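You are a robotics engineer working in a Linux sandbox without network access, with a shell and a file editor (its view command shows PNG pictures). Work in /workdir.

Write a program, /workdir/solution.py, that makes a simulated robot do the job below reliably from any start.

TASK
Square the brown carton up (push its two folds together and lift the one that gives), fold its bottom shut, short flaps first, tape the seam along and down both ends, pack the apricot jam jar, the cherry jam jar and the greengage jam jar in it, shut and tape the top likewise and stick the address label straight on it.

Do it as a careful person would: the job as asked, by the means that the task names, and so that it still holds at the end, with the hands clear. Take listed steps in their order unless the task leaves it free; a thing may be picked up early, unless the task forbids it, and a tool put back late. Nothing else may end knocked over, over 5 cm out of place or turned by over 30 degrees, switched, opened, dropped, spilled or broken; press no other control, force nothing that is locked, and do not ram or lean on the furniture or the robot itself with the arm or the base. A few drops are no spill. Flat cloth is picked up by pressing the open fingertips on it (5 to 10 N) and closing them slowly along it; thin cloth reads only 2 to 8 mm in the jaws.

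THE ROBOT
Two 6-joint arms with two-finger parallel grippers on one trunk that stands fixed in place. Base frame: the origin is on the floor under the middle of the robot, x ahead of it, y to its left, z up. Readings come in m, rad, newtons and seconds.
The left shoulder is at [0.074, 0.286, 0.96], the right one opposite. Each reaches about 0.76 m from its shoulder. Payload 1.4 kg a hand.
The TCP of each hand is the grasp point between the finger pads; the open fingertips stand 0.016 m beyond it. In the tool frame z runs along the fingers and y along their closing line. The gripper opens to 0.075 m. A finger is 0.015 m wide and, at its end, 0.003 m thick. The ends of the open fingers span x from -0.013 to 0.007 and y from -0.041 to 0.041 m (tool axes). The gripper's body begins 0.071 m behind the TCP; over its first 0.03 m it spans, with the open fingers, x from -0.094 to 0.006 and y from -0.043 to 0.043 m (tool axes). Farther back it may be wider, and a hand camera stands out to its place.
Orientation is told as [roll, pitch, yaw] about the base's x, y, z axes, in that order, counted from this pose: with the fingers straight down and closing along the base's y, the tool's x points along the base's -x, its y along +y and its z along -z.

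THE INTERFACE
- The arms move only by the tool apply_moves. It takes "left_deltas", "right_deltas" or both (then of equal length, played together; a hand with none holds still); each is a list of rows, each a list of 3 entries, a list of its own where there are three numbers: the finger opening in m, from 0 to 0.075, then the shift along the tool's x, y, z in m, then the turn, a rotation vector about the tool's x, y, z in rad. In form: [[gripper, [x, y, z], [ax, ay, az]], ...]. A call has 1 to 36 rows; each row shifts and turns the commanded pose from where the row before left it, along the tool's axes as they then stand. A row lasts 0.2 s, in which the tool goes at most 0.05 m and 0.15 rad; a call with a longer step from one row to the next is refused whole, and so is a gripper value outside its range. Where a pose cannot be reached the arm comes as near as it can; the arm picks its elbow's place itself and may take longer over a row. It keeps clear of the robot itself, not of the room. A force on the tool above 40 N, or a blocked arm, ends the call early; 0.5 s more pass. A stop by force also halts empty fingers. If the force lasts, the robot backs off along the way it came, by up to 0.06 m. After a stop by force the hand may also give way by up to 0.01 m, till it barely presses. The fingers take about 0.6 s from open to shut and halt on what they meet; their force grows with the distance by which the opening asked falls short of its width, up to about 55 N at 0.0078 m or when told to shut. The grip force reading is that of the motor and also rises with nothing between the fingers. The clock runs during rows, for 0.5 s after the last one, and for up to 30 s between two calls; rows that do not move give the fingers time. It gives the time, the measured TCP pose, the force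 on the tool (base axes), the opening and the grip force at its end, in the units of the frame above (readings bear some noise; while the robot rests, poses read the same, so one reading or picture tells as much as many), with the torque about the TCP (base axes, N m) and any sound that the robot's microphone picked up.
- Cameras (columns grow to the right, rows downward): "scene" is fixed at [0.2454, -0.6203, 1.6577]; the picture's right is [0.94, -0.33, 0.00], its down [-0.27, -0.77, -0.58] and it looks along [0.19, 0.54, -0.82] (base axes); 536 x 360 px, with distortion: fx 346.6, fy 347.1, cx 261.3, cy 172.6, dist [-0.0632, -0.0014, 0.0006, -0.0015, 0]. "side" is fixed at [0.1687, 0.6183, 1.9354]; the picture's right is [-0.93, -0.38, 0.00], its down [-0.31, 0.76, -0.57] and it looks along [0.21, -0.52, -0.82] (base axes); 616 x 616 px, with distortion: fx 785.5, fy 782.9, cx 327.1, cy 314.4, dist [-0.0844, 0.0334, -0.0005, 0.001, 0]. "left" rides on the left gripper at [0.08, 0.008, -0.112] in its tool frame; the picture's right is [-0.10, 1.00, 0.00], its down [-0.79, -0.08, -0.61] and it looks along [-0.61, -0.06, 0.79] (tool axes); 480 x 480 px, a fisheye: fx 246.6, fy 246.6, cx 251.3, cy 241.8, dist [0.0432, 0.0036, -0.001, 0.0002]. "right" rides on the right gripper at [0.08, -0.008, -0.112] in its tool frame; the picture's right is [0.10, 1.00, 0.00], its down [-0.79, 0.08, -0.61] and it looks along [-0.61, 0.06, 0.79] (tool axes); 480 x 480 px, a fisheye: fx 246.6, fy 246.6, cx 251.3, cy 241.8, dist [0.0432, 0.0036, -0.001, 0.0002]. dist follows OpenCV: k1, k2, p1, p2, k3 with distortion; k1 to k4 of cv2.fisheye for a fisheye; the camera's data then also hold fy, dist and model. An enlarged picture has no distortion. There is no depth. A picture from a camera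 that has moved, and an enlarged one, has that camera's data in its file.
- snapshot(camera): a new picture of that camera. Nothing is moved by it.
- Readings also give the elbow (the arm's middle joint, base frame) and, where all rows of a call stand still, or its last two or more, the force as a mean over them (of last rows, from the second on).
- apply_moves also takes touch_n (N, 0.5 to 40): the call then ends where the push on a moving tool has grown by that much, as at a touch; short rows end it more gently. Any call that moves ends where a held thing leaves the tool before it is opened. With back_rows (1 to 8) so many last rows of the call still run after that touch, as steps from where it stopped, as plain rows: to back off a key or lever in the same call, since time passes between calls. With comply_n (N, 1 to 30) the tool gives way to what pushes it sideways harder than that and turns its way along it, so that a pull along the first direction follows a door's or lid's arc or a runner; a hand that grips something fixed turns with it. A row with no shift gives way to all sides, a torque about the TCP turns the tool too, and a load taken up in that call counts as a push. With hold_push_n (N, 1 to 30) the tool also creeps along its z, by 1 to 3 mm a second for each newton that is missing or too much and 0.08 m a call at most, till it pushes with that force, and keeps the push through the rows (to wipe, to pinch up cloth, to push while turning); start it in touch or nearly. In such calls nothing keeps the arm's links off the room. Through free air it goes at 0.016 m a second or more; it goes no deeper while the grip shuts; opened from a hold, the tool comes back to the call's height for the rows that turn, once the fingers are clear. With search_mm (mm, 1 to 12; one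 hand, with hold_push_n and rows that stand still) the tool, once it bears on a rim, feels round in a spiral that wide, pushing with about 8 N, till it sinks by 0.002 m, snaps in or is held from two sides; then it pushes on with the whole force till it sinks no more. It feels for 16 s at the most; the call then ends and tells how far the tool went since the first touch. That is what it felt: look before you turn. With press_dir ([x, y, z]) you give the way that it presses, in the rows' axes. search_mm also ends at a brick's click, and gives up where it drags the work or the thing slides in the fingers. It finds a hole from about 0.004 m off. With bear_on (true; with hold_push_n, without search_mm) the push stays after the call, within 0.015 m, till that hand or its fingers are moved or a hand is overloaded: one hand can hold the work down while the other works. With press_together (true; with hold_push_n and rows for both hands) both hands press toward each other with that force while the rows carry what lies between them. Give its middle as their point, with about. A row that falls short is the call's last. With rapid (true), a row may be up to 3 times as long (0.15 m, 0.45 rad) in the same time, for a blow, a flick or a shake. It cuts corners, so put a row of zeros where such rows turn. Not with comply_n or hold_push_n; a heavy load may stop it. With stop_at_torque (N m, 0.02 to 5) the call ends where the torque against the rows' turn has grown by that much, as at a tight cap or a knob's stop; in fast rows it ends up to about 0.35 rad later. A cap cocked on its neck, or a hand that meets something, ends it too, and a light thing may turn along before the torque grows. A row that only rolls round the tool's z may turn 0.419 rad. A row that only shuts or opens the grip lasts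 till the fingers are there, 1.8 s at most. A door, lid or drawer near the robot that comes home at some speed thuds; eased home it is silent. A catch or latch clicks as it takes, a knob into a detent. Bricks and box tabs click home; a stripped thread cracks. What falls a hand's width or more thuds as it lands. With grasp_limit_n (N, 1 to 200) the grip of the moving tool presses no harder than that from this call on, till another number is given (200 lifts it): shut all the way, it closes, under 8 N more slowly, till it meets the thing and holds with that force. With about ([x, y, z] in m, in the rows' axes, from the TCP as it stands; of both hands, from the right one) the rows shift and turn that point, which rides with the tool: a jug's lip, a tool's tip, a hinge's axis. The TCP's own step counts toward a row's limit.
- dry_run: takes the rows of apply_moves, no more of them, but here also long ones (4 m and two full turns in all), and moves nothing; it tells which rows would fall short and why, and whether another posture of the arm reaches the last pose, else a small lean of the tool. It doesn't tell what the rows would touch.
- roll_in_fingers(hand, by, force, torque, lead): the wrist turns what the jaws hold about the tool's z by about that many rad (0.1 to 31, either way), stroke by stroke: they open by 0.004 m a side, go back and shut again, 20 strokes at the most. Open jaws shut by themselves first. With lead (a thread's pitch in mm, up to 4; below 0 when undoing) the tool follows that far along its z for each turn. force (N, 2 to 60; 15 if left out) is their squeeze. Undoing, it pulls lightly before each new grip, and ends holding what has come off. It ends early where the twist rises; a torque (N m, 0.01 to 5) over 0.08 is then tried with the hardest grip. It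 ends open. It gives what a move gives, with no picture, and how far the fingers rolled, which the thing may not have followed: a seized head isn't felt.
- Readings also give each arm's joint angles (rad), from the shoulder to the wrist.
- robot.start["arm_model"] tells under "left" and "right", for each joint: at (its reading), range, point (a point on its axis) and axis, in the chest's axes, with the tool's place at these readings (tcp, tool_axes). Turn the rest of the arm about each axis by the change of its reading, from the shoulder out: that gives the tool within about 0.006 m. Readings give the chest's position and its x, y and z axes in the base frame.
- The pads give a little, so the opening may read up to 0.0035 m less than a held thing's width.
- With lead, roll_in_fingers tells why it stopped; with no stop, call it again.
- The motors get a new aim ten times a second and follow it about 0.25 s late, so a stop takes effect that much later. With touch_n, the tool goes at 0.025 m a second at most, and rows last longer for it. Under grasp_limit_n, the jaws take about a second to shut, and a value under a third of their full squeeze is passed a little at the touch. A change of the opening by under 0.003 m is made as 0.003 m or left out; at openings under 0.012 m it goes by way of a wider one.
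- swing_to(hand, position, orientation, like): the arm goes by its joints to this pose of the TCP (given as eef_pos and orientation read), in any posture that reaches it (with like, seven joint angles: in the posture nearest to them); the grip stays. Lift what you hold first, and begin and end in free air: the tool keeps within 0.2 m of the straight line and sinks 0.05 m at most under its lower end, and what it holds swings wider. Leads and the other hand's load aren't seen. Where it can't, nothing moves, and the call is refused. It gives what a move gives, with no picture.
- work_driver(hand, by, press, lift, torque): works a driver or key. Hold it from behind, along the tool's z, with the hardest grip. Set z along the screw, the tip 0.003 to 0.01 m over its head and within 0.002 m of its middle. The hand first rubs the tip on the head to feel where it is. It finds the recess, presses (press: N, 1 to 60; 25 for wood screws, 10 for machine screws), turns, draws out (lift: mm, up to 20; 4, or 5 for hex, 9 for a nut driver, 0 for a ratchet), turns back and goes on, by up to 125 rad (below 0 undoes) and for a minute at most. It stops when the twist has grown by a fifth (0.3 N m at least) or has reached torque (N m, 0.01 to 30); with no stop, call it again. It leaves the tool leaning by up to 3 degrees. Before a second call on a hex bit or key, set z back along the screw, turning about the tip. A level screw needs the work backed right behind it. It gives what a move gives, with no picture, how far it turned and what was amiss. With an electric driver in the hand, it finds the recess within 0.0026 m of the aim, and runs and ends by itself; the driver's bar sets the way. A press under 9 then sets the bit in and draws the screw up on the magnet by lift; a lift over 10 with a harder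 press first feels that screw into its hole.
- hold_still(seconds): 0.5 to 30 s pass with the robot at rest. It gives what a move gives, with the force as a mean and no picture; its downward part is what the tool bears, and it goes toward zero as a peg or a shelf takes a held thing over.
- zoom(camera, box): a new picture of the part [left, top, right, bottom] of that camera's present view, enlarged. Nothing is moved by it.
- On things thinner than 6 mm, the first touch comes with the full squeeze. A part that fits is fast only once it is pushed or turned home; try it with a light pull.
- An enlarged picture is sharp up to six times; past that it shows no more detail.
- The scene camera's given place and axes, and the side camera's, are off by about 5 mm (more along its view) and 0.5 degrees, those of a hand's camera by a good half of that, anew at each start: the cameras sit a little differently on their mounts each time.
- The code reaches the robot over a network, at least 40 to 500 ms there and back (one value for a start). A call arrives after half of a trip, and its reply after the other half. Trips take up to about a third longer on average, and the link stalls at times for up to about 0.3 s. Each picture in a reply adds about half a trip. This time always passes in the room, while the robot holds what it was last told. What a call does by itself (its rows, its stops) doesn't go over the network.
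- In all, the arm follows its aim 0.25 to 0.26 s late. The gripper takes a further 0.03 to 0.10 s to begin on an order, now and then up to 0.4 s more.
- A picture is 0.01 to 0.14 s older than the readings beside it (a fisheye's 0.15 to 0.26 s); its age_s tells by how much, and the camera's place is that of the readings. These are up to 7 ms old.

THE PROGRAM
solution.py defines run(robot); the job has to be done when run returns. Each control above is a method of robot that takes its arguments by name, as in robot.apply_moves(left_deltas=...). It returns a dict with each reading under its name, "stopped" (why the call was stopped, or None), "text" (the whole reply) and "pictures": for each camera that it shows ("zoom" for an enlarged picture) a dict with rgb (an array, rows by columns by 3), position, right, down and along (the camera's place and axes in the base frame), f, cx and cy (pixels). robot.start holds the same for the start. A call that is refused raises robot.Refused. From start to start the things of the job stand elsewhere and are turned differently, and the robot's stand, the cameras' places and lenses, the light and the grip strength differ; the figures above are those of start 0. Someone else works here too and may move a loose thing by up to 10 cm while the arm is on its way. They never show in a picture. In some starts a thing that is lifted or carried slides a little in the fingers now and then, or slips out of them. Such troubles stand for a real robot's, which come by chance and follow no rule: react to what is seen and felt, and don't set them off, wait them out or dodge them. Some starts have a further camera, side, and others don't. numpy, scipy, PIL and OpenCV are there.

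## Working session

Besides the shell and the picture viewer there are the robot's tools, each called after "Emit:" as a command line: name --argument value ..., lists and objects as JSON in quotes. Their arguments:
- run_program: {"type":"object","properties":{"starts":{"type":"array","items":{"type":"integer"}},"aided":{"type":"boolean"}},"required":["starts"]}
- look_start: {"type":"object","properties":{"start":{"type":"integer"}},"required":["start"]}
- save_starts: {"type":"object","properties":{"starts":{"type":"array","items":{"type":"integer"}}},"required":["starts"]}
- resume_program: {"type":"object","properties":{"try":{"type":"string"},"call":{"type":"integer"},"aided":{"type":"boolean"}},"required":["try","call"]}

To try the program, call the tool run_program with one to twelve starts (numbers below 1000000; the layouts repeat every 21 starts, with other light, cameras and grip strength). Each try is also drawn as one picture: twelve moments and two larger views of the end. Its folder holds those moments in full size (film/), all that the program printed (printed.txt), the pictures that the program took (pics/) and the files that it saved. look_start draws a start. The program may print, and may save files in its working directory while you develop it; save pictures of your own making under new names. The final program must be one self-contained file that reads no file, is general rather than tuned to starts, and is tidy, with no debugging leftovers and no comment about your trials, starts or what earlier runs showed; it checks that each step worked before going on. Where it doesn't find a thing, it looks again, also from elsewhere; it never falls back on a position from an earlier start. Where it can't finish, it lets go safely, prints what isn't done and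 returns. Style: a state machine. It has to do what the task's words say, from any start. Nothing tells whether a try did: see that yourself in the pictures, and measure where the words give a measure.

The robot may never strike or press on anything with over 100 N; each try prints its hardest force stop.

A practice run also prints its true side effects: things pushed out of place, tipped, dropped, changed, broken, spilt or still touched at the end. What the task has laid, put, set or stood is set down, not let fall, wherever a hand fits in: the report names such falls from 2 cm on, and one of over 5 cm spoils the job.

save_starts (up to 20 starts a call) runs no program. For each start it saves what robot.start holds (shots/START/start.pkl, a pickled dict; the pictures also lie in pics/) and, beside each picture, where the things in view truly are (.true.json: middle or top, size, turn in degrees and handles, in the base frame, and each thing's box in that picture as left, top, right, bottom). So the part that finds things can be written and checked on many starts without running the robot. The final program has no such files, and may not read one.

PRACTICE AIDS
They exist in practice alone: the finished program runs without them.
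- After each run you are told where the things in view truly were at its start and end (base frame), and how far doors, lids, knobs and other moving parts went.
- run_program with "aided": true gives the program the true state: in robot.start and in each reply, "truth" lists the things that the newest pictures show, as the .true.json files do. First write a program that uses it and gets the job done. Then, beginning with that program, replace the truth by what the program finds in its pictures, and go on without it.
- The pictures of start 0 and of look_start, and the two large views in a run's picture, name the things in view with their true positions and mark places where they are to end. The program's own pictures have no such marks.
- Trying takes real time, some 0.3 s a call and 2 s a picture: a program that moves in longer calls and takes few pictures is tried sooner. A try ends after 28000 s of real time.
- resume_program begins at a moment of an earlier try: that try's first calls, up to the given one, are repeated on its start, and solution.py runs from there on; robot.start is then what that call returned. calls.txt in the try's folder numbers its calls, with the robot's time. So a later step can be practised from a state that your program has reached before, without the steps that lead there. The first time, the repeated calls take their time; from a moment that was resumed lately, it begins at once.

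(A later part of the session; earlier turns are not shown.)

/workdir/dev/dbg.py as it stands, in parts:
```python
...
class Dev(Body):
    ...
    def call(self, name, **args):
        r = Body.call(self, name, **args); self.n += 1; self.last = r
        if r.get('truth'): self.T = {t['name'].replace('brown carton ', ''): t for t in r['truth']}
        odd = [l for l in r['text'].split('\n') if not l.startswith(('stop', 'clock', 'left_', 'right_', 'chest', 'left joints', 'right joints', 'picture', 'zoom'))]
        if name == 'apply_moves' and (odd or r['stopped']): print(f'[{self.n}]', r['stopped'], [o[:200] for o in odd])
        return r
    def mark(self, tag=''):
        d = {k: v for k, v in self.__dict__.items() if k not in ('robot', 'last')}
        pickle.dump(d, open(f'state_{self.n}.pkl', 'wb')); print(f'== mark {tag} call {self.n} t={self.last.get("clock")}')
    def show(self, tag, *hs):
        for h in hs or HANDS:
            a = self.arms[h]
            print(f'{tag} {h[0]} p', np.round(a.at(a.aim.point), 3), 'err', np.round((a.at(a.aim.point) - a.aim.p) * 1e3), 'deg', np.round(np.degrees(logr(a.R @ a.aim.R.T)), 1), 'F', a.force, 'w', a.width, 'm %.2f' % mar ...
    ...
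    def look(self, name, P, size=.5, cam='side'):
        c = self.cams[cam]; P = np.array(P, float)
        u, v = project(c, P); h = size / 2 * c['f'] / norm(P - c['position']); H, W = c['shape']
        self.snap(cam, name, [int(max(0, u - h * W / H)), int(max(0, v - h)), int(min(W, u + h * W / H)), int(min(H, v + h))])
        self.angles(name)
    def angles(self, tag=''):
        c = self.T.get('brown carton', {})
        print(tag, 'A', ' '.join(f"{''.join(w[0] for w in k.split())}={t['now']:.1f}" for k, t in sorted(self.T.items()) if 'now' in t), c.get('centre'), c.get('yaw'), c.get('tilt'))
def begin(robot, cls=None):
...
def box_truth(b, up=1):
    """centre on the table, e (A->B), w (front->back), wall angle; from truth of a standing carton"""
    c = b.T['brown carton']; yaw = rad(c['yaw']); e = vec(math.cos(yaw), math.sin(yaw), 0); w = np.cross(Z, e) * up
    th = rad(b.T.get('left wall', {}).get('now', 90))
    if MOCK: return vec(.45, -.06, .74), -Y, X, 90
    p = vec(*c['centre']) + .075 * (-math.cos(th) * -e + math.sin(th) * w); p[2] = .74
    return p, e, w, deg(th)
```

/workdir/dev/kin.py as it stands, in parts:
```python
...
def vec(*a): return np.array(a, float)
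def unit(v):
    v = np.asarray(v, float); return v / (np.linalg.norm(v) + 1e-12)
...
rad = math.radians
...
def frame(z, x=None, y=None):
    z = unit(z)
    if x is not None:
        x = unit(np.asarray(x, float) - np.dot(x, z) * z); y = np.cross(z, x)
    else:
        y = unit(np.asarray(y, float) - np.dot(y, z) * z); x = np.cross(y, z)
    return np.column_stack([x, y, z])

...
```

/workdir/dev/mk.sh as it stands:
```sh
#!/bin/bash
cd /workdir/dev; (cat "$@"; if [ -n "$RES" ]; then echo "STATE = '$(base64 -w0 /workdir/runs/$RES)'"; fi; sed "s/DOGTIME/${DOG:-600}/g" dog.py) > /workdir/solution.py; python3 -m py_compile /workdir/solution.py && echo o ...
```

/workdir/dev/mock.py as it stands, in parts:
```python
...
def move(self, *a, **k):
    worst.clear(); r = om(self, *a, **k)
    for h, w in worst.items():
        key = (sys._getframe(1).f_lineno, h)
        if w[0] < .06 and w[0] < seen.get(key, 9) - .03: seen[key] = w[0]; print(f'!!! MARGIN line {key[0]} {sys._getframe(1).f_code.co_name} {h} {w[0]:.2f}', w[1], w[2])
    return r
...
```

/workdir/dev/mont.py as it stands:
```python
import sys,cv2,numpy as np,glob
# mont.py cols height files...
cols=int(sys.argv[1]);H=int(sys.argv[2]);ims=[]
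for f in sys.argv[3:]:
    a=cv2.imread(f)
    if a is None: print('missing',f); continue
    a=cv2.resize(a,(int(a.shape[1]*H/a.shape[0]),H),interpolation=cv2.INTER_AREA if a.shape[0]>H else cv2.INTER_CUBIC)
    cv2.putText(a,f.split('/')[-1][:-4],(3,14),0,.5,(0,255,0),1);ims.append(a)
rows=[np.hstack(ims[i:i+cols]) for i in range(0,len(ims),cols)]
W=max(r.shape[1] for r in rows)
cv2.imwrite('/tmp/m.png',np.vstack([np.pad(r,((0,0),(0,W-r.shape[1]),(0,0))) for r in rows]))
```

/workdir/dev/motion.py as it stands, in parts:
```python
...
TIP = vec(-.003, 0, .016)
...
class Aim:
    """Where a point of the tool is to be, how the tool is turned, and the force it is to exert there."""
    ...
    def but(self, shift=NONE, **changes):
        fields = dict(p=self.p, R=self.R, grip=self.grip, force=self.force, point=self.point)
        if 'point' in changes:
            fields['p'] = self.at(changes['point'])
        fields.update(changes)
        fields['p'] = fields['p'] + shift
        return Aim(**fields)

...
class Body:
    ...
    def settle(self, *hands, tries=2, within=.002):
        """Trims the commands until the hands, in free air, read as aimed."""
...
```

View /tmp/m.png

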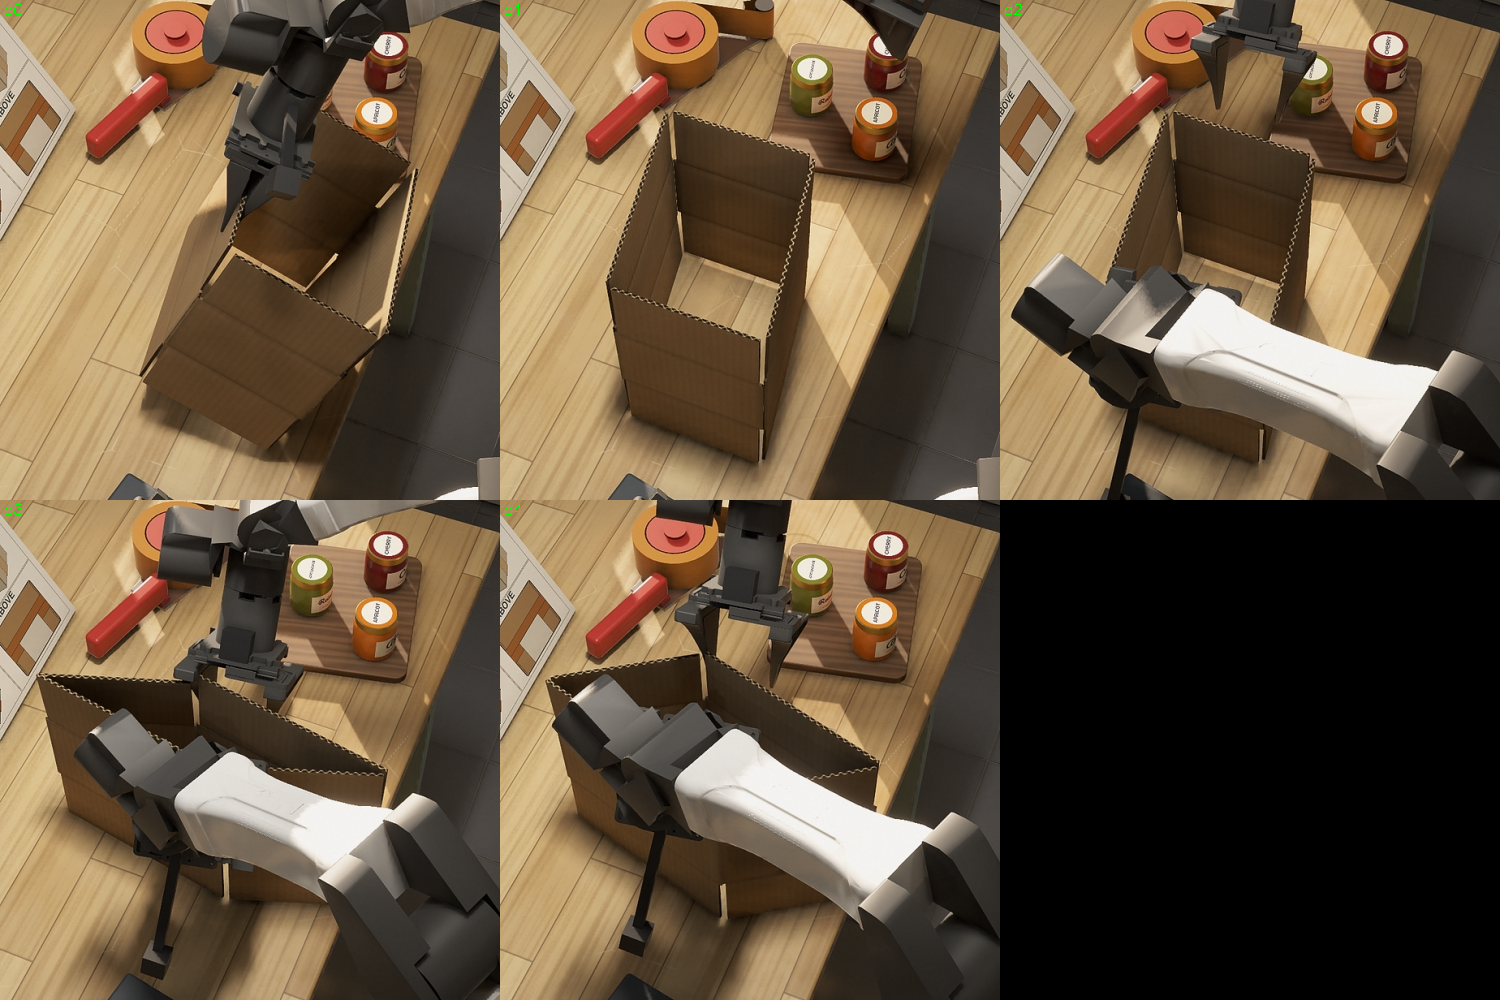

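```bash
cd /workdir/dev
cp e1.py e_stand.py; cat > e1.py <<'EOF'
def run(robot):
    b = begin(robot)
    c, e, w, th = box_truth(b); print(c, e, th)
    def F(phi, f, gap=.003, rho=.055):
        out = {}
        for h, o in ('left', -e), ('right', e):
            a = rad(phi); u, m = -o*math.sin(a) + Z*math.cos(a), o*math.cos(a) + Z*math.sin(a)
            out[h] = Aim(c + o*.105 + Z*.168 + u*rho + m*(gap + .003), frame(-Z - .85*o + .2*X, x=o), 0, -m*f, TIP)
        return out
    b.move(**{h: a.but(by_joints=True) for h, a in F(0, 0, .03).items()}); b.settle('left', 'right')
    for phi, f in (0, 0), (2, .5), (4, 1), (6, 1.5), (9, 2), (12, 2.5), (16, 3), (22, 3), (30, 3), (45, 3), (70, 3), (90, 3), (110, 3):
        b.move(**F(phi, f), speed=.06); b.show(f'{phi}'); b.angles()
        if phi in (6, 30): b.look(f'a{phi}', c + Z*.14, .5)
        if not MOCK and b.T['left wall']['now'] < 55: break
    b.look('a3', c + Z*.14, .5); b.mark()
    b.move(**F(0, 0, .01), speed=.06); b.look('a4', c + Z*.14, .5); b.mark()
EOF
RES=040_start0/state_57.pkl DOG=250 ./mk.sh kin.py motion.py dbg.py e1.py; timeout 60 python3 mock.py
```

```text
ok
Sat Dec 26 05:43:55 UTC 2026
[ 0.45 -0.06  0.74] [-0. -1. -0.] 90
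== mark  call 74 t=17.8
== mark  call 76 t=20.3
wall 1 s
sim time 20.3
```

Emit:
resume_program --try "040_start0" --call 57 --aided true

```text
start 0: the program ran to its end; ended at 125 s after 15 calls; force stops 0; side effects: none; picture: runs/041_start0/film.png
truly, at the start (base frame, m): brown carton middle [0.526, 0.044, 0.742], turned -85.0 degrees; apricot jam jar middle [0.411, -0.336, 0.782], turned -78.0 degrees; brown carton inside top [0.484, 0.04, 0.819], turned -85.0 degrees; cherry jam jar middle [0.433, -0.443, 0.782], turned -78.0 degrees; greengage jam jar middle [0.505, -0.372, 0.782], turned -78.0 degrees; address label middle [0.41, 0.26, 0.815], turned -100.0 degrees; brown carton left bottom flap middle [0.441, 0.066, 0.749], turned to 0.0 degrees (shut 90.0, open 0.0); brown carton front bottom flap middle [0.44, 0.036, 0.742], turned to 0.0 degrees (shut 90.0, open 0.0); label feeder middle [0.436, 0.255, 0.777], turned -100.0 degrees; jam board middle [0.461, -0.381, 0.746], turned -78.0 degrees; brown carton back bottom flap middle [0.454, -0.113, 0.751], turned to 0.0 degrees (shut 90.0, open 0.0); brown carton left wall middle [0.523, 0.074, 0.749], turned to 2.0 degrees (shut 90.0, open 0.0); brown carton right bottom flap middle [0.46, -0.143, 0.744], turned to -0.0 degrees (shut 90.0, open 0.0); brown carton back wall middle [0.54, -0.106, 0.751], turned to 178.0 degrees (shut 90.0, open 0.0); brown carton left top flap middle [0.605, 0.081, 0.749], turned to 0.0 degrees (shut 90.0, open 0.0); brown carton front top flap middle [0.612, 0.052, 0.742], turned to 0.0 degrees (shut 90.0, open 0.0)
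truly, at the end (base frame, m): brown carton middle [0.384, -0.015, 0.864], turned -56.0 degrees; apricot jam jar middle [0.411, -0.336, 0.782], turned -78.0 degrees; brown carton inside top [0.447, 0.028, 0.906], turned -56.0 degrees; cherry jam jar middle [0.433, -0.443, 0.782], turned -78.0 degrees; greengage jam jar middle [0.505, -0.372, 0.782], turned -78.0 degrees; address label middle [0.41, 0.26, 0.815], turned -100.0 degrees; brown carton right bottom flap middle [0.518, -0.097, 0.946], turned to 1.5 degrees (shut 90.0, open 0.0); brown carton left bottom flap middle [0.402, 0.08, 0.946], turned to 1.4 degrees (shut 90.0, open 0.0); brown carton right wall middle [0.519, -0.098, 0.864], turned to 60.5 degrees (shut 90.0, open 0.0); brown carton left wall middle [0.402, 0.081, 0.864], turned to 60.5 degrees (shut 90.0, open 0.0); brown carton back bottom flap middle [0.537, -0.001, 0.95], turned to -0.7 degrees (shut 90.0, open 0.0); brown carton front bottom flap middle [0.383, -0.015, 0.95], turned to -1.1 degrees (shut 90.0, open 0.0); brown carton back wall middle [0.536, -0.002, 0.864], turned to 119.5 degrees (shut 90.0, open 0.0); brown carton right top flap middle [0.518, -0.098, 0.782], turned to -0.5 degrees (shut 90.0, open 0.0); brown carton left top flap middle [0.402, 0.081, 0.782], turned to -0.6 degrees (shut 90.0, open 0.0); label feeder middle [0.436, 0.255, 0.777], turned -100.0 degrees
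truly, parts that move: brown carton left bottom flap turns from 90 (shut) to 0 (open) degrees: 0 at the start, 0 to 5.5 on the way, 1.4 at the end; brown carton front bottom flap turns from 90 (shut) to 0 (open) degrees: 0 at the start, -1.4 to 0 on the way, -1.1 at the end; brown carton back bottom flap turns from 90 (shut) to 0 (open) degrees: 0 at the start, -2.4 to 0 on the way, -0.7 at the end; brown carton left wall turns from 90 (shut) to 0 (open) degrees: 2 at the start, 2 to 135 on the way, 60.5 at the end; brown carton right bottom flap turns from 90 (shut) to 0 (open) degrees: -0 at the start, -1.4 to 5.2 on the way, 1.5 at the end; brown carton back wall turns from 90 (shut) to 0 (open) degrees: 178 at the start, 45 to 178 on the way, 119.5 at the end; brown carton left top flap turns from 90 (shut) to 0 (open) degrees: 0 at the start, -0.7 to 0 on the way, -0.6 at the end; brown carton front top flap turns from 90 (shut) to 0 (open) degrees: 0 at the start, 0 to 1.2 on the way, 1.1 at the end
.96 ] err [-0. -0. -3.] deg [-0.3  0.6 -0.3] F [ 2.6 -0.9  0.1] w 0.0 m 0.42
 A bbf=0.0 bw=99.6 fbf=-1.2 ftf=1.1 lbf=1.4 ltf=-0.6 lw=80.4 rbf=0.6 rtf=-0.5 rw=80.4 [0.395, -0.008, 0.864] -80.0 90
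4 l p [0.456 0.096 0.965] err [ 3. -1.  2.] deg [ 0.3 -0.5  0. ] F [-1.5  1.9 -1.2] w 0.0 m 0.85
4 r p [ 0.487 -0.115  0.961] err [-0. -0. -3.] deg [-0.2  0.8 -0.5] F [ 2.3 -0.8 -0.1] w 0.0 m 0.42
 A bbf=0.0 btf=1.5 bw=99.6 fbf=-1.1 lbf=3.4 ltf=-0.6 lw=80.4 rbf=2.6 rtf=-0.5 rw=80.4 [0.395, -0.008, 0.864] -80.0 90
6 l p [0.457 0.095 0.966] err [4. 0. 2.] deg [ 0.1 -0.9 -0. ] F [-1.4  2.5  0. ] w 0.0 m 0.85
6 r p [ 0.485 -0.114  0.96 ] err [-2. -1. -3.] deg [-0.2  0.9 -0.5] F [ 3.2 -0.8  1.5] w 0.0 m 0.43
 A bbf=0.0 btf=1.4 bw=100.0 fbf=-1.1 lbf=3.9 ltf=-0.6 lw=80.0 rbf=4.0 rtf=-0.5 rw=80.0 [0.394, -0.009, 0.864] -80.0 90
a6 A bbf=0.0 btf=1.4 bw=100.0 fbf=-1.1 lbf=4.0 ltf=-0.6 lw=80.0 rbf=4.0 rtf=-0.5 rw=80.0 [0.394, -0.009, 0.864] -80.0 90
9 l p [0.457 0.087 0.967] err [ 3. -5.  4.] deg [-0.3 -1.3 -0.4] F [-1.7  2.2 -0.6] w 0.0 m 0.85
9 r p [ 0.482 -0.107  0.961] err [-4.  3. -2.] deg [-0.2  0.8  0.2] F [ 2.1 -0.8  0.5] w 0.0 m 0.43
 A bbf=0.0 btf=1.2 bw=111.8 fbf=-1.1 lbf=5.5 ltf=-0.6 lw=68.2 rbf=5.2 rtf=-0.5 rw=68.2 [0.387, -0.01, 0.864] -68.0 90
12 l p [0.456 0.084 0.965] err [ 2. -6.  2.] deg [-0.3 -1.  -0.7] F [-2.4  2.2  0.1] w 0.0 m 0.86
12 r p [ 0.483 -0.104  0.961] err [-3.  3. -2.] deg [0.1 0.8 0.3] F [ 2.4 -1.5  1.8] w 0.0 m 0.44
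 A bbf=0.0 btf=1.2 bw=116.8 fbf=-1.1 lbf=5.3 ltf=-0.6 lw=63.2 rbf=5.1 rtf=-0.5 rw=63.2 [0.384, -0.009, 0.864] -64.0 90
16 l p [0.456 0.078 0.965] err [ 1. -8.  2.] deg [-0.5 -0.7 -0.9] F [-1.4  2.  -0.7] w 0.0 m 0.86
16 r p [ 0.481 -0.099  0.96 ] err [-4.  4. -3.] deg [0.1 0.9 0.5] F [ 3.3 -1.2  0.3] w 0.0 m 0.45
 A bbf=-0.4 btf=1.1 bw=123.2 fbf=-1.1 lbf=5.1 ltf=-0.6 lw=56.8 rbf=4.7 rtf=-0.5 rw=56.8 [0.386, -0.008, 0.864] -58.0 90
22 l p [0.457 0.073 0.963] err [ 1. -7.  2.] deg [-0.8 -0.9 -1.1] F [-1.9  1.7 -0.6] w 0.0 m 0.87
22 r p [ 0.478 -0.092  0.959] err [-6.  5. -2.] deg [0.3 1.2 0.7] F [ 2.7 -1.7  0.2] w 0.0 m 0.47
 A bbf=-0.7 btf=1.0 bw=129.1 fbf=-1.1 lbf=4.9 ltf=-0.6 lw=50.9 rbf=4.4 rtf=-0.5 rw=50.9 [0.387, -0.008, 0.864] -53.0 90
a3 A bbf=-0.7 btf=1.0 bw=129.1 fbf=-1.1 lbf=4.9 ltf=-0.6 lw=50.9 rbf=4.4 rtf=-0.5 rw=50.9 [0.387, -0.008, 0.864] -52.0 90
== mark  call 70 t=None
a4 A bbf=-0.7 bw=119.5 fbf=-1.1 lbf=1.4 ltf=-0.6 lw=60.5 rbf=1.5 rtf=-0.5 rw=60.5 [0.384, -0.015, 0.864] -56.0 90
== mark  call 72 t=None
wall 33 s
```

```bash
cd /workdir/runs; for r in 028 029 030 031; do echo == $r; grep -o ' A .*' ${r}_start0/printed.txt | cut -c1-150; done
```

```text
== 028
 A bbf=-2.9 btf=0.1 bw=178.0 fbf=-1.4 ftf=0.7 lbf=1.6 ltf=-0.3 lw=2.0 rbf=-0.1 [0.554, 0.051, 0.761] -82.0 9
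 A bbf=-2.9 btf=0.1 bw=178.0 fbf=-1.4 ftf=0.7 lbf=1.6 ltf=-0.3 lw=2.0 rbf=-0.1 [0.554, 0.051, 0.76] -82.0 9
 A bbf=-3.3 btf=0.0 bw=178.0 fbf=-1.4 ftf=0.8 lbf=1.7 ltf=-0.3 lw=2.0 rbf=-0.1 [0.557, 0.052, 0.764] -82.0 10
 A bbf=-2.9 btf=0.0 bw=177.9 fbf=-1.4 ftf=0.9 lbf=1.7 ltf=-0.5 lw=2.1 rbf=-0.1 [0.559, 0.055, 0.763] -82.0 8
 A bbf=-0.8 btf=0.2 bw=178.0 fbf=-0.6 ftf=0.7 lbf=1.0 ltf=-0.3 lw=2.0 rbf=1.1 [0.564, 0.058, 0.742] -79.0 0
 A bbf=-0.8 btf=0.2 bw=178.0 fbf=-0.6 ftf=0.7 lbf=1.0 ltf=-0.3 lw=2.0 rbf=1.1 [0.564, 0.058, 0.742] -79.0 0
 A bbf=-0.8 btf=0.2 bw=178.0 fbf=-0.6 ftf=0.7 lbf=1.0 ltf=-0.3 lw=2.0 rbf=1.1 [0.564, 0.058, 0.742] -79.0 0
 A bbf=-0.8 btf=0.2 bw=178.0 fbf=-0.6 ftf=0.7 lbf=1.0 ltf=-0.3 lw=2.0 rbf=1.1 [0.564, 0.058, 0.742] -79.0 0
 A bbf=-0.8 btf=0.2 bw=178.0 fbf=-0.6 ftf=0.7 lbf=1.0 ltf=-0.3 lw=2.0 rbf=1.1 [0.564, 0.058, 0.742] -79.0 0
 A bbf=-0.8 btf=0.2 bw=178.0 fbf=-0.6 ftf=0.7 lbf=1.0 ltf=-0.3 lw=2.0 rbf=1.1 [0.564, 0.058, 0.742] -79.0 0
 A bbf=-0.8 btf=0.2 bw=178.0 fbf=-0.6 ftf=0.7 lbf=1.0 ltf=-0.3 lw=2.0 rbf=1.1 [0.564, 0.058, 0.742] -79.0 0
 A bbf=-0.8 btf=0.2 bw=178.0 fbf=-0.6 ftf=0.7 lbf=1.0 ltf=-0.3 lw=2.0 rbf=1.1 [0.564, 0.058, 0.742] -79.0 0
 A bbf=-0.8 btf=0.2 bw=178.0 fbf=-0.6 ftf=0.7 lbf=1.0 ltf=-0.3 lw=2.0 rbf=1.1 [0.564, 0.058, 0.742] -79.0 0
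 A bbf=-0.8 btf=0.2 bw=178.0 fbf=-0.6 ftf=0.7 lbf=1.0 ltf=-0.3 lw=2.0 rbf=1.1 [0.564, 0.058, 0.742] -79.0 0
== 029
 A bbf=0.0 btf=0.5 bw=178.0 fbf=-0.0 ftf=0.1 lbf=0.0 ltf=0.0 lw=2.0 rbf=-0.0 [0.529, 0.044, 0.742] -85.0 0
 A bbf=0.1 btf=0.6 bw=178.0 fbf=-0.0 ftf=0.1 lbf=0.0 ltf=0.0 lw=2.0 rbf=-0.1 [0.53, 0.044, 0.742] -85.0 0
 A bbf=-2.4 btf=-0.0 bw=178.0 fbf=-0.0 ftf=0.7 lbf=0.0 ltf=-0.3 lw=2.0 rbf=-0.1 [0.53, 0.043, 0.751] -85.0 4
 A bbf=-2.5 btf=-0.6 bw=178.0 fbf=-0.0 ftf=1.3 lbf=0.0 ltf=-0.8 lw=2.0 rbf=-0.1 [0.536, 0.044, 0.755] -85.0 6
 A bbf=-3.7 btf=-1.3 bw=178.0 fbf=-0.0 ftf=2.0 lbf=0.0 ltf=-1.5 lw=2.0 rbf=-0.1 [0.55, 0.046, 0.753] -84.0 6
 A bbf=-3.7 btf=-1.3 bw=178.0 fbf=-0.0 ftf=2.0 lbf=0.0 ltf=-1.5 lw=2.0 rbf=-0.1 [0.55, 0.046, 0.753] -84.0 6
== 030
 A bbf=0.0 btf=0.4 bw=178.0 fbf=-0.0 ftf=-0.0 lbf=0.0 ltf=0.4 lw=2.0 rbf=-0.0 [0.526, 0.044, 0.742] -85.0 0
 A bbf=0.3 btf=0.4 bw=178.0 fbf=-0.0 ftf=0.0 lbf=0.0 ltf=0.4 lw=2.0 rbf=-0.2 [0.529, 0.042, 0.742] -84.0 0
 A bbf=-1.2 btf=0.4 bw=178.0 fbf=-0.0 ftf=0.9 lbf=0.0 ltf=-0.4 lw=2.0 rbf=-0.2 [0.532, 0.039, 0.777] -83.0 17
 A bbf=-2.1 btf=0.4 bw=178.0 fbf=-0.0 ftf=1.1 lbf=0.0 ltf=-0.6 lw=2.0 rbf=-2.9 [0.534, 0.039, 0.784] -82.0 21
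 A bbf=-3.9 btf=0.4 bw=178.0 fbf=-1.6 ftf=1.0 lbf=0.0 ltf=-0.5 lw=2.0 rbf=-7.9 [0.533, 0.038, 0.778] -82.0 18
 A bbf=-3.9 btf=0.4 bw=178.0 fbf=-1.6 ftf=1.0 lbf=0.0 ltf=-0.5 lw=2.0 rbf=-7.8 [0.533, 0.038, 0.778] -82.0 18
== 031
 A bbf=-3.6 btf=1.0 bw=175.7 fbf=-1.4 ftf=1.4 lbf=0.0 ltf=-0.8 lw=4.3 rbf=-5.1 [0.533, 0.042, 0.782] -80.0 17
 A bbf=-8.2 btf=1.0 bw=178.0 fbf=-1.4 ftf=1.3 lbf=0.0 ltf=-0.9 lw=2.0 rbf=-2.8 [0.464, 0.078, 0.903] -71.0 58
 A bbf=-8.5 btf=1.0 bw=177.7 fbf=-1.4 ftf=1.4 lbf=0.0 ltf=-0.9 lw=2.3 rbf=-2.2 [0.463, 0.078, 0.904] -71.0 58
 A bbf=-11.1 btf=1.0 bw=171.1 fbf=-1.4 ftf=2.6 lbf=0.0 ltf=-1.7 lw=8.9 rbf=-1.6 [0.457, 0.075, 0.898] -71.0 54
 A bbf=-15.1 btf=1.0 bw=162.7 fbf=-1.4 ftf=4.2 lbf=0.0 ltf=-2.8 lw=17.3 rbf=-1.6 [0.45, 0.071, 0.889] -70.0 49
 A bbf=-19.7 btf=1.0 bw=154.9 fbf=-1.4 ftf=4.9 lbf=0.0 ltf=-3.0 lw=25.1 rbf=-1.6 [0.444, 0.067, 0.88] -70.0 44
 A bbf=-25.0 btf=1.0 bw=146.7 fbf=-1.4 ftf=5.9 lbf=0.0 ltf=-3.2 lw=33.3 rbf=-1.5 [0.44, 0.063, 0.868] -69.0 38
 A bbf=-30.5 btf=1.0 bw=138.8 fbf=-1.4 ftf=6.9 lbf=4.0 ltf=-3.2 lw=41.2 rbf=-1.5 [0.438, 0.058, 0.855] -67.0 33
 A bbf=-34.7 btf=1.0 bw=132.0 fbf=-2.1 ftf=7.6 lbf=6.0 ltf=-2.9 lw=48.0 rbf=-1.5 [0.442, 0.051, 0.844] -65.0 28
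 A bbf=-34.7 btf=1.0 bw=132.0 fbf=-2.1 ftf=7.6 lbf=6.0 ltf=-2.9 lw=48.0 rbf=-1.5 rw=48.0 [0.442, 0.051, 0.844] -65.0 28
 A bbf=-33.5 btf=1.0 bw=145.9 fbf=-1.8 ftf=4.7 lbf=3.9 ltf=-2.1 lw=34.1 rbf=-1.5 rw=34.1 [0.441, 0.056, 0.856] -68.0 32
 A bbf=-29.2 btf=1.0 bw=152.6 fbf=-1.5 ftf=3.2 lbf=1.7 ltf=-1.3 lw=27.4 rbf=-1.5 rw=27.4 [0.443, 0.06, 0.867] -69.0 37
 A bbf=-26.2 btf=1.0 bw=156.6 fbf=-1.5 ftf=2.8 lbf=1.6 ltf=-1.3 lw=23.4 rbf=-1.5 rw=23.4 [0.443, 0.064, 0.875] -69.0 40
 A bbf=-26.0 btf=1.0 bw=156.9 fbf=-1.5 ftf=2.8 lbf=1.6 ltf=-1.3 lw=23.1 rbf=-1.5 rw=23.1 [0.443, 0.064, 0.876] -70.0 40
```

```bash
cd /workdir/dev; cat > e1.py <<'EOF'
def run(robot):
    b = begin(robot)
    c, e, w, th = box_truth(b); print(c, e, th)
    g = .04
    def F(phi, f, gap=.003, rho=.058):
        out = {}
        for h, o in ('left', -e), ('right', e):
            a = rad(phi); u, m = -o*math.sin(a) + Z*math.cos(a), o*math.cos(a) + Z*math.sin(a)
            R = frame(-Z - (.15 + .4*min(phi, 90)/90)*o + .45*w, x=-w); s = np.sign(R[:, 1] @ o)
            out[h] = Aim(c + o*.105 + Z*.168 + u*rho + m*(gap + .003), R, g, -m*f, vec(-.003, s*g/2, .016))
        return out
    b.move(**{h: [a.but(Z*.04 - X*.02, by_joints=True), a] for h, a in F(0, 0, .015).items()}); b.settle('left', 'right')
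    for phi, f in (2, .5), (6, 1.5), (9, 2), (12, 2.5), (16, 3), (22, 3), (30, 3), (45, 3), (70, 3), (90, 3), (110, 3):
        b.move(**F(phi, f), speed=.06); b.show(f'{phi}'); b.angles()
        if phi in (6, 30): b.look(f'a{phi}', c + Z*.14, .5)
        if not MOCK and b.T['left wall']['now'] < 55: break
    b.look('a3', c + Z*.14, .5); b.mark()
    b.move(**F(0, 0, .01), speed=.06); b.look('a4', c + Z*.14, .5); b.mark()
EOF
RES=040_start0/state_57.pkl DOG=250 ./mk.sh kin.py motion.py dbg.py e1.py; timeout 60 python3 mock.py
```

```text
ok
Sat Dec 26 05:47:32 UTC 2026
[ 0.45 -0.06  0.74] [-0. -1. -0.] 90
== mark  call 72 t=15.8
== mark  call 74 t=18.5
wall 1 s
sim time 18.5
```

Emit:
resume_program --try "040_start0" --call 57 --aided true

```text
start 0: the program ran to its end; ended at 129 s after 19 calls; force stops 0; side effects: none; picture: runs/042_start0/film.png
truly, at the start (base frame, m): brown carton middle [0.526, 0.044, 0.742], turned -85.0 degrees; apricot jam jar middle [0.411, -0.336, 0.782], turned -78.0 degrees; brown carton inside top [0.484, 0.04, 0.819], turned -85.0 degrees; cherry jam jar middle [0.433, -0.443, 0.782], turned -78.0 degrees; greengage jam jar middle [0.505, -0.372, 0.782], turned -78.0 degrees; address label middle [0.41, 0.26, 0.815], turned -100.0 degrees; brown carton left bottom flap middle [0.441, 0.066, 0.749], turned to 0.0 degrees (shut 90.0, open 0.0); brown carton front bottom flap middle [0.44, 0.036, 0.742], turned to 0.0 degrees (shut 90.0, open 0.0); label feeder middle [0.436, 0.255, 0.777], turned -100.0 degrees; jam board middle [0.461, -0.381, 0.746], turned -78.0 degrees; brown carton back bottom flap middle [0.454, -0.113, 0.751], turned to 0.0 degrees (shut 90.0, open 0.0); brown carton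 left wall middle [0.523, 0.074, 0.749], turned to 2.0 degrees (shut 90.0, open 0.0); brown carton right bottom flap middle [0.46, -0.143, 0.744], turned to -0.0 degrees (shut 90.0, open 0.0); brown carton back wall middle [0.54, -0.106, 0.751], turned to 178.0 degrees (shut 90.0, open 0.0); brown carton left top flap middle [0.605, 0.081, 0.749], turned to 0.0 degrees (shut 90.0, open 0.0); brown carton front top flap middle [0.612, 0.052, 0.742], turned to 0.0 degrees (shut 90.0, open 0.0)
truly, at the end (base frame, m): brown carton middle [0.397, -0.026, 0.864], turned -81.0 degrees; apricot jam jar middle [0.411, -0.336, 0.782], turned -78.0 degrees; brown carton inside top [0.473, -0.014, 0.906], turned -81.0 degrees; cherry jam jar middle [0.433, -0.443, 0.782], turned -78.0 degrees; greengage jam jar middle [0.505, -0.372, 0.782], turned -78.0 degrees; address label middle [0.41, 0.26, 0.815], turned -100.0 degrees; brown carton right bottom flap middle [0.487, -0.097, 0.936], turned to 44.3 degrees (shut 90.0, open 0.0); brown carton left bottom flap middle [0.461, 0.056, 0.929], turned to 57.3 degrees (shut 90.0, open 0.0); brown carton left wall middle [0.458, 0.088, 0.864], turned to 87.2 degrees (shut 90.0, open 0.0); brown carton front bottom flap middle [0.396, -0.026, 0.95], turned to -1.5 degrees (shut 90.0, open 0.0); brown carton right wall middle [0.49, -0.123, 0.864], turned to 87.2 degrees (shut 90.0, open 0.0); brown carton back bottom flap middle [0.551, -0.009, 0.95], turned to -1.5 degrees (shut 90.0, open 0.0); brown carton back wall middle [0.55, -0.009, 0.864], turned to 92.8 degrees (shut 90.0, open 0.0); brown carton left top flap middle [0.458, 0.089, 0.782], turned to -0.6 degrees (shut 90.0, open 0.0); brown carton right top flap middle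 [0.49, -0.123, 0.782], turned to -0.5 degrees (shut 90.0, open 0.0); brown carton front top flap middle [0.398, -0.026, 0.778], turned to 0.9 degrees (shut 90.0, open 0.0)
truly, parts that move: brown carton left bottom flap turns from 90 (shut) to 0 (open) degrees: 0 at the start, 0 to 109.6 on the way, 57.3 at the end; brown carton front bottom flap turns from 90 (shut) to 0 (open) degrees: 0 at the start, -3.2 to 0 on the way, -1.5 at the end; brown carton back bottom flap turns from 90 (shut) to 0 (open) degrees: 0 at the start, -3.8 to 0 on the way, -1.5 at the end; brown carton left wall turns from 90 (shut) to 0 (open) degrees: 2 at the start, 2 to 87.4 on the way, 87.2 at the end; brown carton right bottom flap turns from 90 (shut) to 0 (open) degrees: -0 at the start, -1.2 to 101.9 on the way, 44.3 at the end; brown carton back wall turns from 90 (shut) to 0 (open) degrees: 178 at the start, 92.6 to 178 on the way, 92.8 at the end; brown carton left top flap turns from 90 (shut) to 0 (open) degrees: 0 at the start, -0.6 to 0 on the way, -0.6 at the end; brown carton front top flap turns from 90 (shut) to 0 (open) degrees: 0 at the start, -0.1 to 1.1 on the way, 0.9 at the end
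 0.9] w 0.04 m 0.49
 A bbf=0.0 bw=100.0 fbf=-1.1 ftf=1.1 lbf=10.4 ltf=-0.6 lw=80.0 rbf=10.8 rtf=-0.5 rw=80.0 [0.395, -0.01, 0.864] -80.0 90
22 l p [0.458 0.084 0.964] err [2. 5. 0.] deg [ 1.5 -0.   0.5] F [-0.2  3.8  2.8] w 0.0403 m 0.63
22 r p [ 0.486 -0.1    0.968] err [ 2. -4.  4.] deg [-0.9 -0.8 -0.6] F [ 1.2 -2.5  3.1] w 0.04 m 0.50
 A bbf=0.0 bw=100.0 fbf=-1.1 ftf=1.0 lbf=12.5 ltf=-0.6 lw=80.0 rbf=14.5 rtf=-0.5 rw=80.0 [0.395, -0.009, 0.864] -80.0 90
30 l p [0.459 0.081 0.962] err [ 2. 10.  0.] deg [2.4 0.  0.8] F [-0.7  4.5  4.8] w 0.0403 m 0.65
30 r p [ 0.486 -0.095  0.966] err [ 3. -6.  5.] deg [-1.2 -1.1 -0.7] F [ 0.8 -3.8  5. ] w 0.04 m 0.51
 A bbf=-1.0 bw=100.0 fbf=-1.1 ftf=0.6 lbf=16.8 ltf=-0.6 lw=80.0 rbf=20.1 rtf=-0.5 rw=80.0 [0.396, -0.009, 0.864] -80.0 90
a30 A bbf=-1.3 bw=100.0 fbf=-1.1 ftf=0.6 lbf=17.1 ltf=-0.6 lw=80.0 rbf=21.4 rtf=-0.5 rw=80.0 [0.396, -0.009, 0.864] -80.0 90
45 l p [0.46  0.071 0.954] err [ 1. 12.  1.] deg [2.9 0.2 1. ] F [-0.7  4.9  7.2] w 0.0403 m 0.70
45 r p [ 0.487 -0.082  0.959] err [ 6. -6.  6.] deg [-1.2 -1.7 -1.2] F [ 0.9 -4.3  5. ] w 0.0397 m 0.56
 A bbf=-3.8 bw=100.0 fbf=-3.2 ftf=0.3 lbf=30.9 ltf=-0.6 lw=80.0 rbf=33.6 rtf=-0.5 rw=80.0 [0.396, -0.009, 0.864] -80.0 90
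70 l p [0.468 0.052 0.937] err [6. 9. 3.] deg [ 1.4 -0.5  1.3] F [0.2 2.7 6.7] w 0.04 m 0.82
70 r p [ 0.483 -0.068  0.939] err [ 5. -7.  6.] deg [-1.3 -1.5 -1.1] F [ 0.2 -3.3  5.5] w 0.0397 m 0.65
 A bbf=-3.3 bw=94.6 fbf=-3.1 ftf=-0.1 lbf=59.0 ltf=-0.6 lw=85.4 rbf=60.2 rtf=-0.5 rw=85.4 [0.399, -0.018, 0.864] -82.0 90
90 l p [0.47  0.045 0.919] err [8. 7. 5.] deg [ 1.4 -0.9  1.5] F [-0.2  0.5  5.8] w 0.04 m 0.95
90 r p [ 0.481 -0.062  0.918] err [ 3. -7.  4.] deg [-1.4 -0.7 -1.3] F [ 0.  -0.5  4.3] w 0.0397 m 0.75
 A bbf=-1.5 bw=92.7 fbf=-1.5 ftf=0.3 lbf=82.7 ltf=-0.6 lw=87.3 rbf=82.5 rtf=-0.5 rw=87.3 [0.398, -0.02, 0.864] -82.0 90
110 l p [0.47  0.044 0.896] err [7. 5. 3.] deg [ 0.6 -0.5  1.2] F [-0.1  0.5  4.7] w 0.04 m 1.03
110 r p [ 0.481 -0.064  0.898] err [ 3. -8.  4.] deg [-1.3 -0.3 -1.5] F [ 0.5 -1.3  4.1] w 0.0394 m 0.82
 A bbf=-1.5 bw=92.6 fbf=-1.5 ftf=0.8 lbf=109.6 ltf=-0.6 lw=87.4 rbf=101.9 rtf=-0.5 rw=87.4 [0.398, -0.02, 0.864] -82.0 90
a3 A bbf=-1.5 bw=92.6 fbf=-1.5 ftf=0.8 lbf=109.6 ltf=-0.6 lw=87.4 rbf=101.9 rtf=-0.5 rw=87.4 [0.398, -0.02, 0.864] -82.0 90
== mark  call 74 t=None
a4 A bbf=-1.5 bw=92.8 fbf=-1.5 ftf=0.9 lbf=57.3 ltf=-0.6 lw=87.2 rbf=44.3 rtf=-0.5 rw=87.2 [0.397, -0.026, 0.864] -81.0 90
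== mark  call 76 t=None
wall 47 s
```

```bash
cd /workdir/runs/042_start0 && head -20 printed.txt && python3 ../../dev/mont.py 4 480 a6.png a30.png a3.png a4.png && echo done; cp /workdir/dev/e1.py /workdir/dev/e_short.py
```

```text
[ 0.47   -0.0088  0.74  ] [ 0.1564 -0.9877  0.    ] 80.4
2 l p [0.456 0.098 0.968] err [ 3. -1.  2.] deg [-0.3 -0.4  0. ] F [-2.5  1.9 -1.2] w 0.04 m 0.57
2 r p [ 0.486 -0.116  0.97 ] err [-1.  0.  4.] deg [ 0.1 -0.1 -0.1] F [-2.3 -0.5 -1.5] w 0.0397 m 0.49
 A bbf=0.0 bw=99.6 fbf=-1.2 ftf=1.1 lbf=1.4 ltf=-0.6 lw=80.4 rbf=1.1 rtf=-0.5 rw=80.4 [0.394, -0.008, 0.864] -80.0 90
6 l p [0.456 0.094 0.968] err [ 3. -1.  1.] deg [-0.  -0.2  0.3] F [-2.3  3.7 -0.6] w 0.04 m 0.58
6 r p [ 0.485 -0.112  0.97 ] err [-2.  0.  4.] deg [ 0.2  0.  -0.1] F [-2.4 -3.2 -1.2] w 0.0397 m 0.49
 A bbf=0.0 bw=99.7 fbf=-1.2 ftf=1.1 lbf=3.7 ltf=-0.6 lw=80.3 rbf=4.0 rtf=-0.5 rw=80.3 [0.395, -0.009, 0.864] -80.0 90
a6 A bbf=0.0 bw=99.7 fbf=-1.2 ftf=1.1 lbf=3.7 ltf=-0.6 lw=80.3 rbf=4.1 rtf=-0.5 rw=80.3 [0.395, -0.009, 0.864] -80.0 90
9 l p [0.456 0.092 0.967] err [ 2. -0.  1.] deg [ 0.2 -0.   0.3] F [-2.5  3.7 -0.3] w 0.0403 m 0.58
9 r p [ 0.485 -0.109  0.971] err [-1.  0.  4.] deg [-0.  -0.3 -0.3] F [-1.  -2.3 -0.8] w 0.0397 m 0.49
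 A bbf=0.0 bw=99.7 fbf=-1.1 ftf=1.1 lbf=6.1 ltf=-0.6 lw=80.3 rbf=6.2 rtf=-0.5 rw=80.3 [0.395, -0.009, 0.864] -80.0 90
12 l p [0.458 0.089 0.968] err [3. 0. 2.] deg [ 0.4 -0.3  0.2] F [-0.4  2.4  2.1] w 0.0403 m 0.59
12 r p [ 0.486 -0.107  0.97 ] err [ 0. -0.  4.] deg [-0.2 -0.4 -0.2] F [-1.2 -2.9 -1.2] w 0.0397 m 0.49
 A bbf=0.0 bw=99.7 fbf=-1.1 ftf=1.1 lbf=8.0 ltf=-0.6 lw=80.3 rbf=8.6 rtf=-0.5 rw=80.3 [0.395, -0.009, 0.865] -81.0 90
16 l p [0.456 0.086 0.966] err [1. 2. 1.] deg [0.5 0.2 0.2] F [-0.3  3.3  2.7] w 0.0403 m 0.61
16 r p [ 0.486 -0.104  0.969] err [ 1. -2.  4.] deg [-0.5 -0.5 -0.6] F [ 1.4 -3.   0.9] w 0.04 m 0.49
 A bbf=0.0 bw=100.0 fbf=-1.1 ftf=1.1 lbf=10.4 ltf=-0.6 lw=80.0 rbf=10.8 rtf=-0.5 rw=80.0 [0.395, -0.01, 0.864] -80.0 90
22 l p [0.458 0.084 0.964] err [2. 5. 0.] deg [ 1.5 -0.   0.5] F [-0.2  3.8  2.8] w 0.0403 m 0.63
22 r p [ 0.486 -0.1    0.968] err [ 2. -4.  4.] deg [-0.9 -0.8 -0.6] F [ 1.2 -2.5  3.1] w 0.04 m 0.50
 A bbf=0.0 bw=100.0 fbf=-1.1 ftf=1.0 lbf=12.5 ltf=-0.6 lw=80.0 rbf=14.5 rtf=-0.5 rw=80.0 [0.395, -0.009, 0.864] -80.0 90
done
```

View /tmp/m.png

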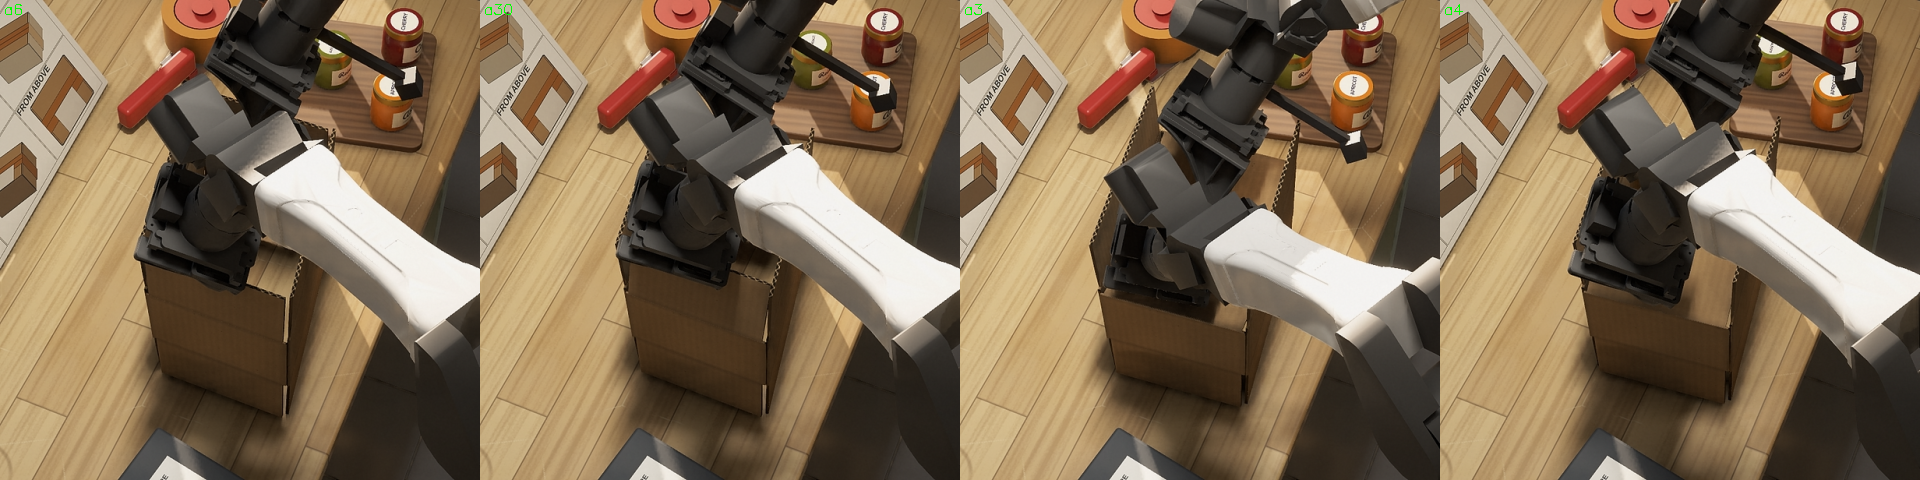

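```bash
cd /workdir/dev; cat > e1.py <<'EOF'
def run(robot):
    b = begin(robot)
    c, e, w, th = box_truth(b); print(c, e, th)
    def F(din, h, f=0):
        out = {}
        for hand, o in ('left', -e), ('right', e):
            m = unit(Z*din - o*h)
            out[hand] = Aim(c + o*(.103 - din) + Z*(.168 + h), frame(-Z - .42*o + .15*w, x=o), 0, m*-f if h > 0 else (o*-h - Z*din)/math.hypot(h, din)*f, TIP)
        return out
    b.move(**{h: a.but(by_joints=True) for h, a in F(.04, .075).items()}); b.angles()
    b.move(**F(.045, 0, 3), speed=.06); b.show('90'); b.angles()
    b.move(**F(.04, -.03, 4), speed=.06); b.show('127'); b.angles()
    b.move(**F(.045, .06), speed=.06); b.angles('free')
    b.move(**F(.04, -.03, 4), speed=.06); b.call('hold_still', seconds=8); b.angles()
    b.move(**F(.045, .06), speed=.06); b.angles('free')
    b.move(**F(.04, -.03, 4), speed=.06)
    b.move(**F(.032, -.05, 5), speed=.06); b.show('147'); b.look('a0', c + Z*.14, .5)
    b.move(**F(.045, .06), speed=.06); b.angles('free')
    b.call('hold_still', seconds=8); b.look('a1', c + Z*.14, .5); b.mark()
EOF
RES=042_start0/state_76.pkl DOG=250 ./mk.sh kin.py motion.py dbg.py e1.py; timeout 60 python3 mock.py
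```

```text
ok
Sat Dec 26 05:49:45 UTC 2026
[ 0.45 -0.06  0.74] [-0. -1. -0.] 90
== mark  call 89 t=21.5
wall 1 s
sim time 21.5
```

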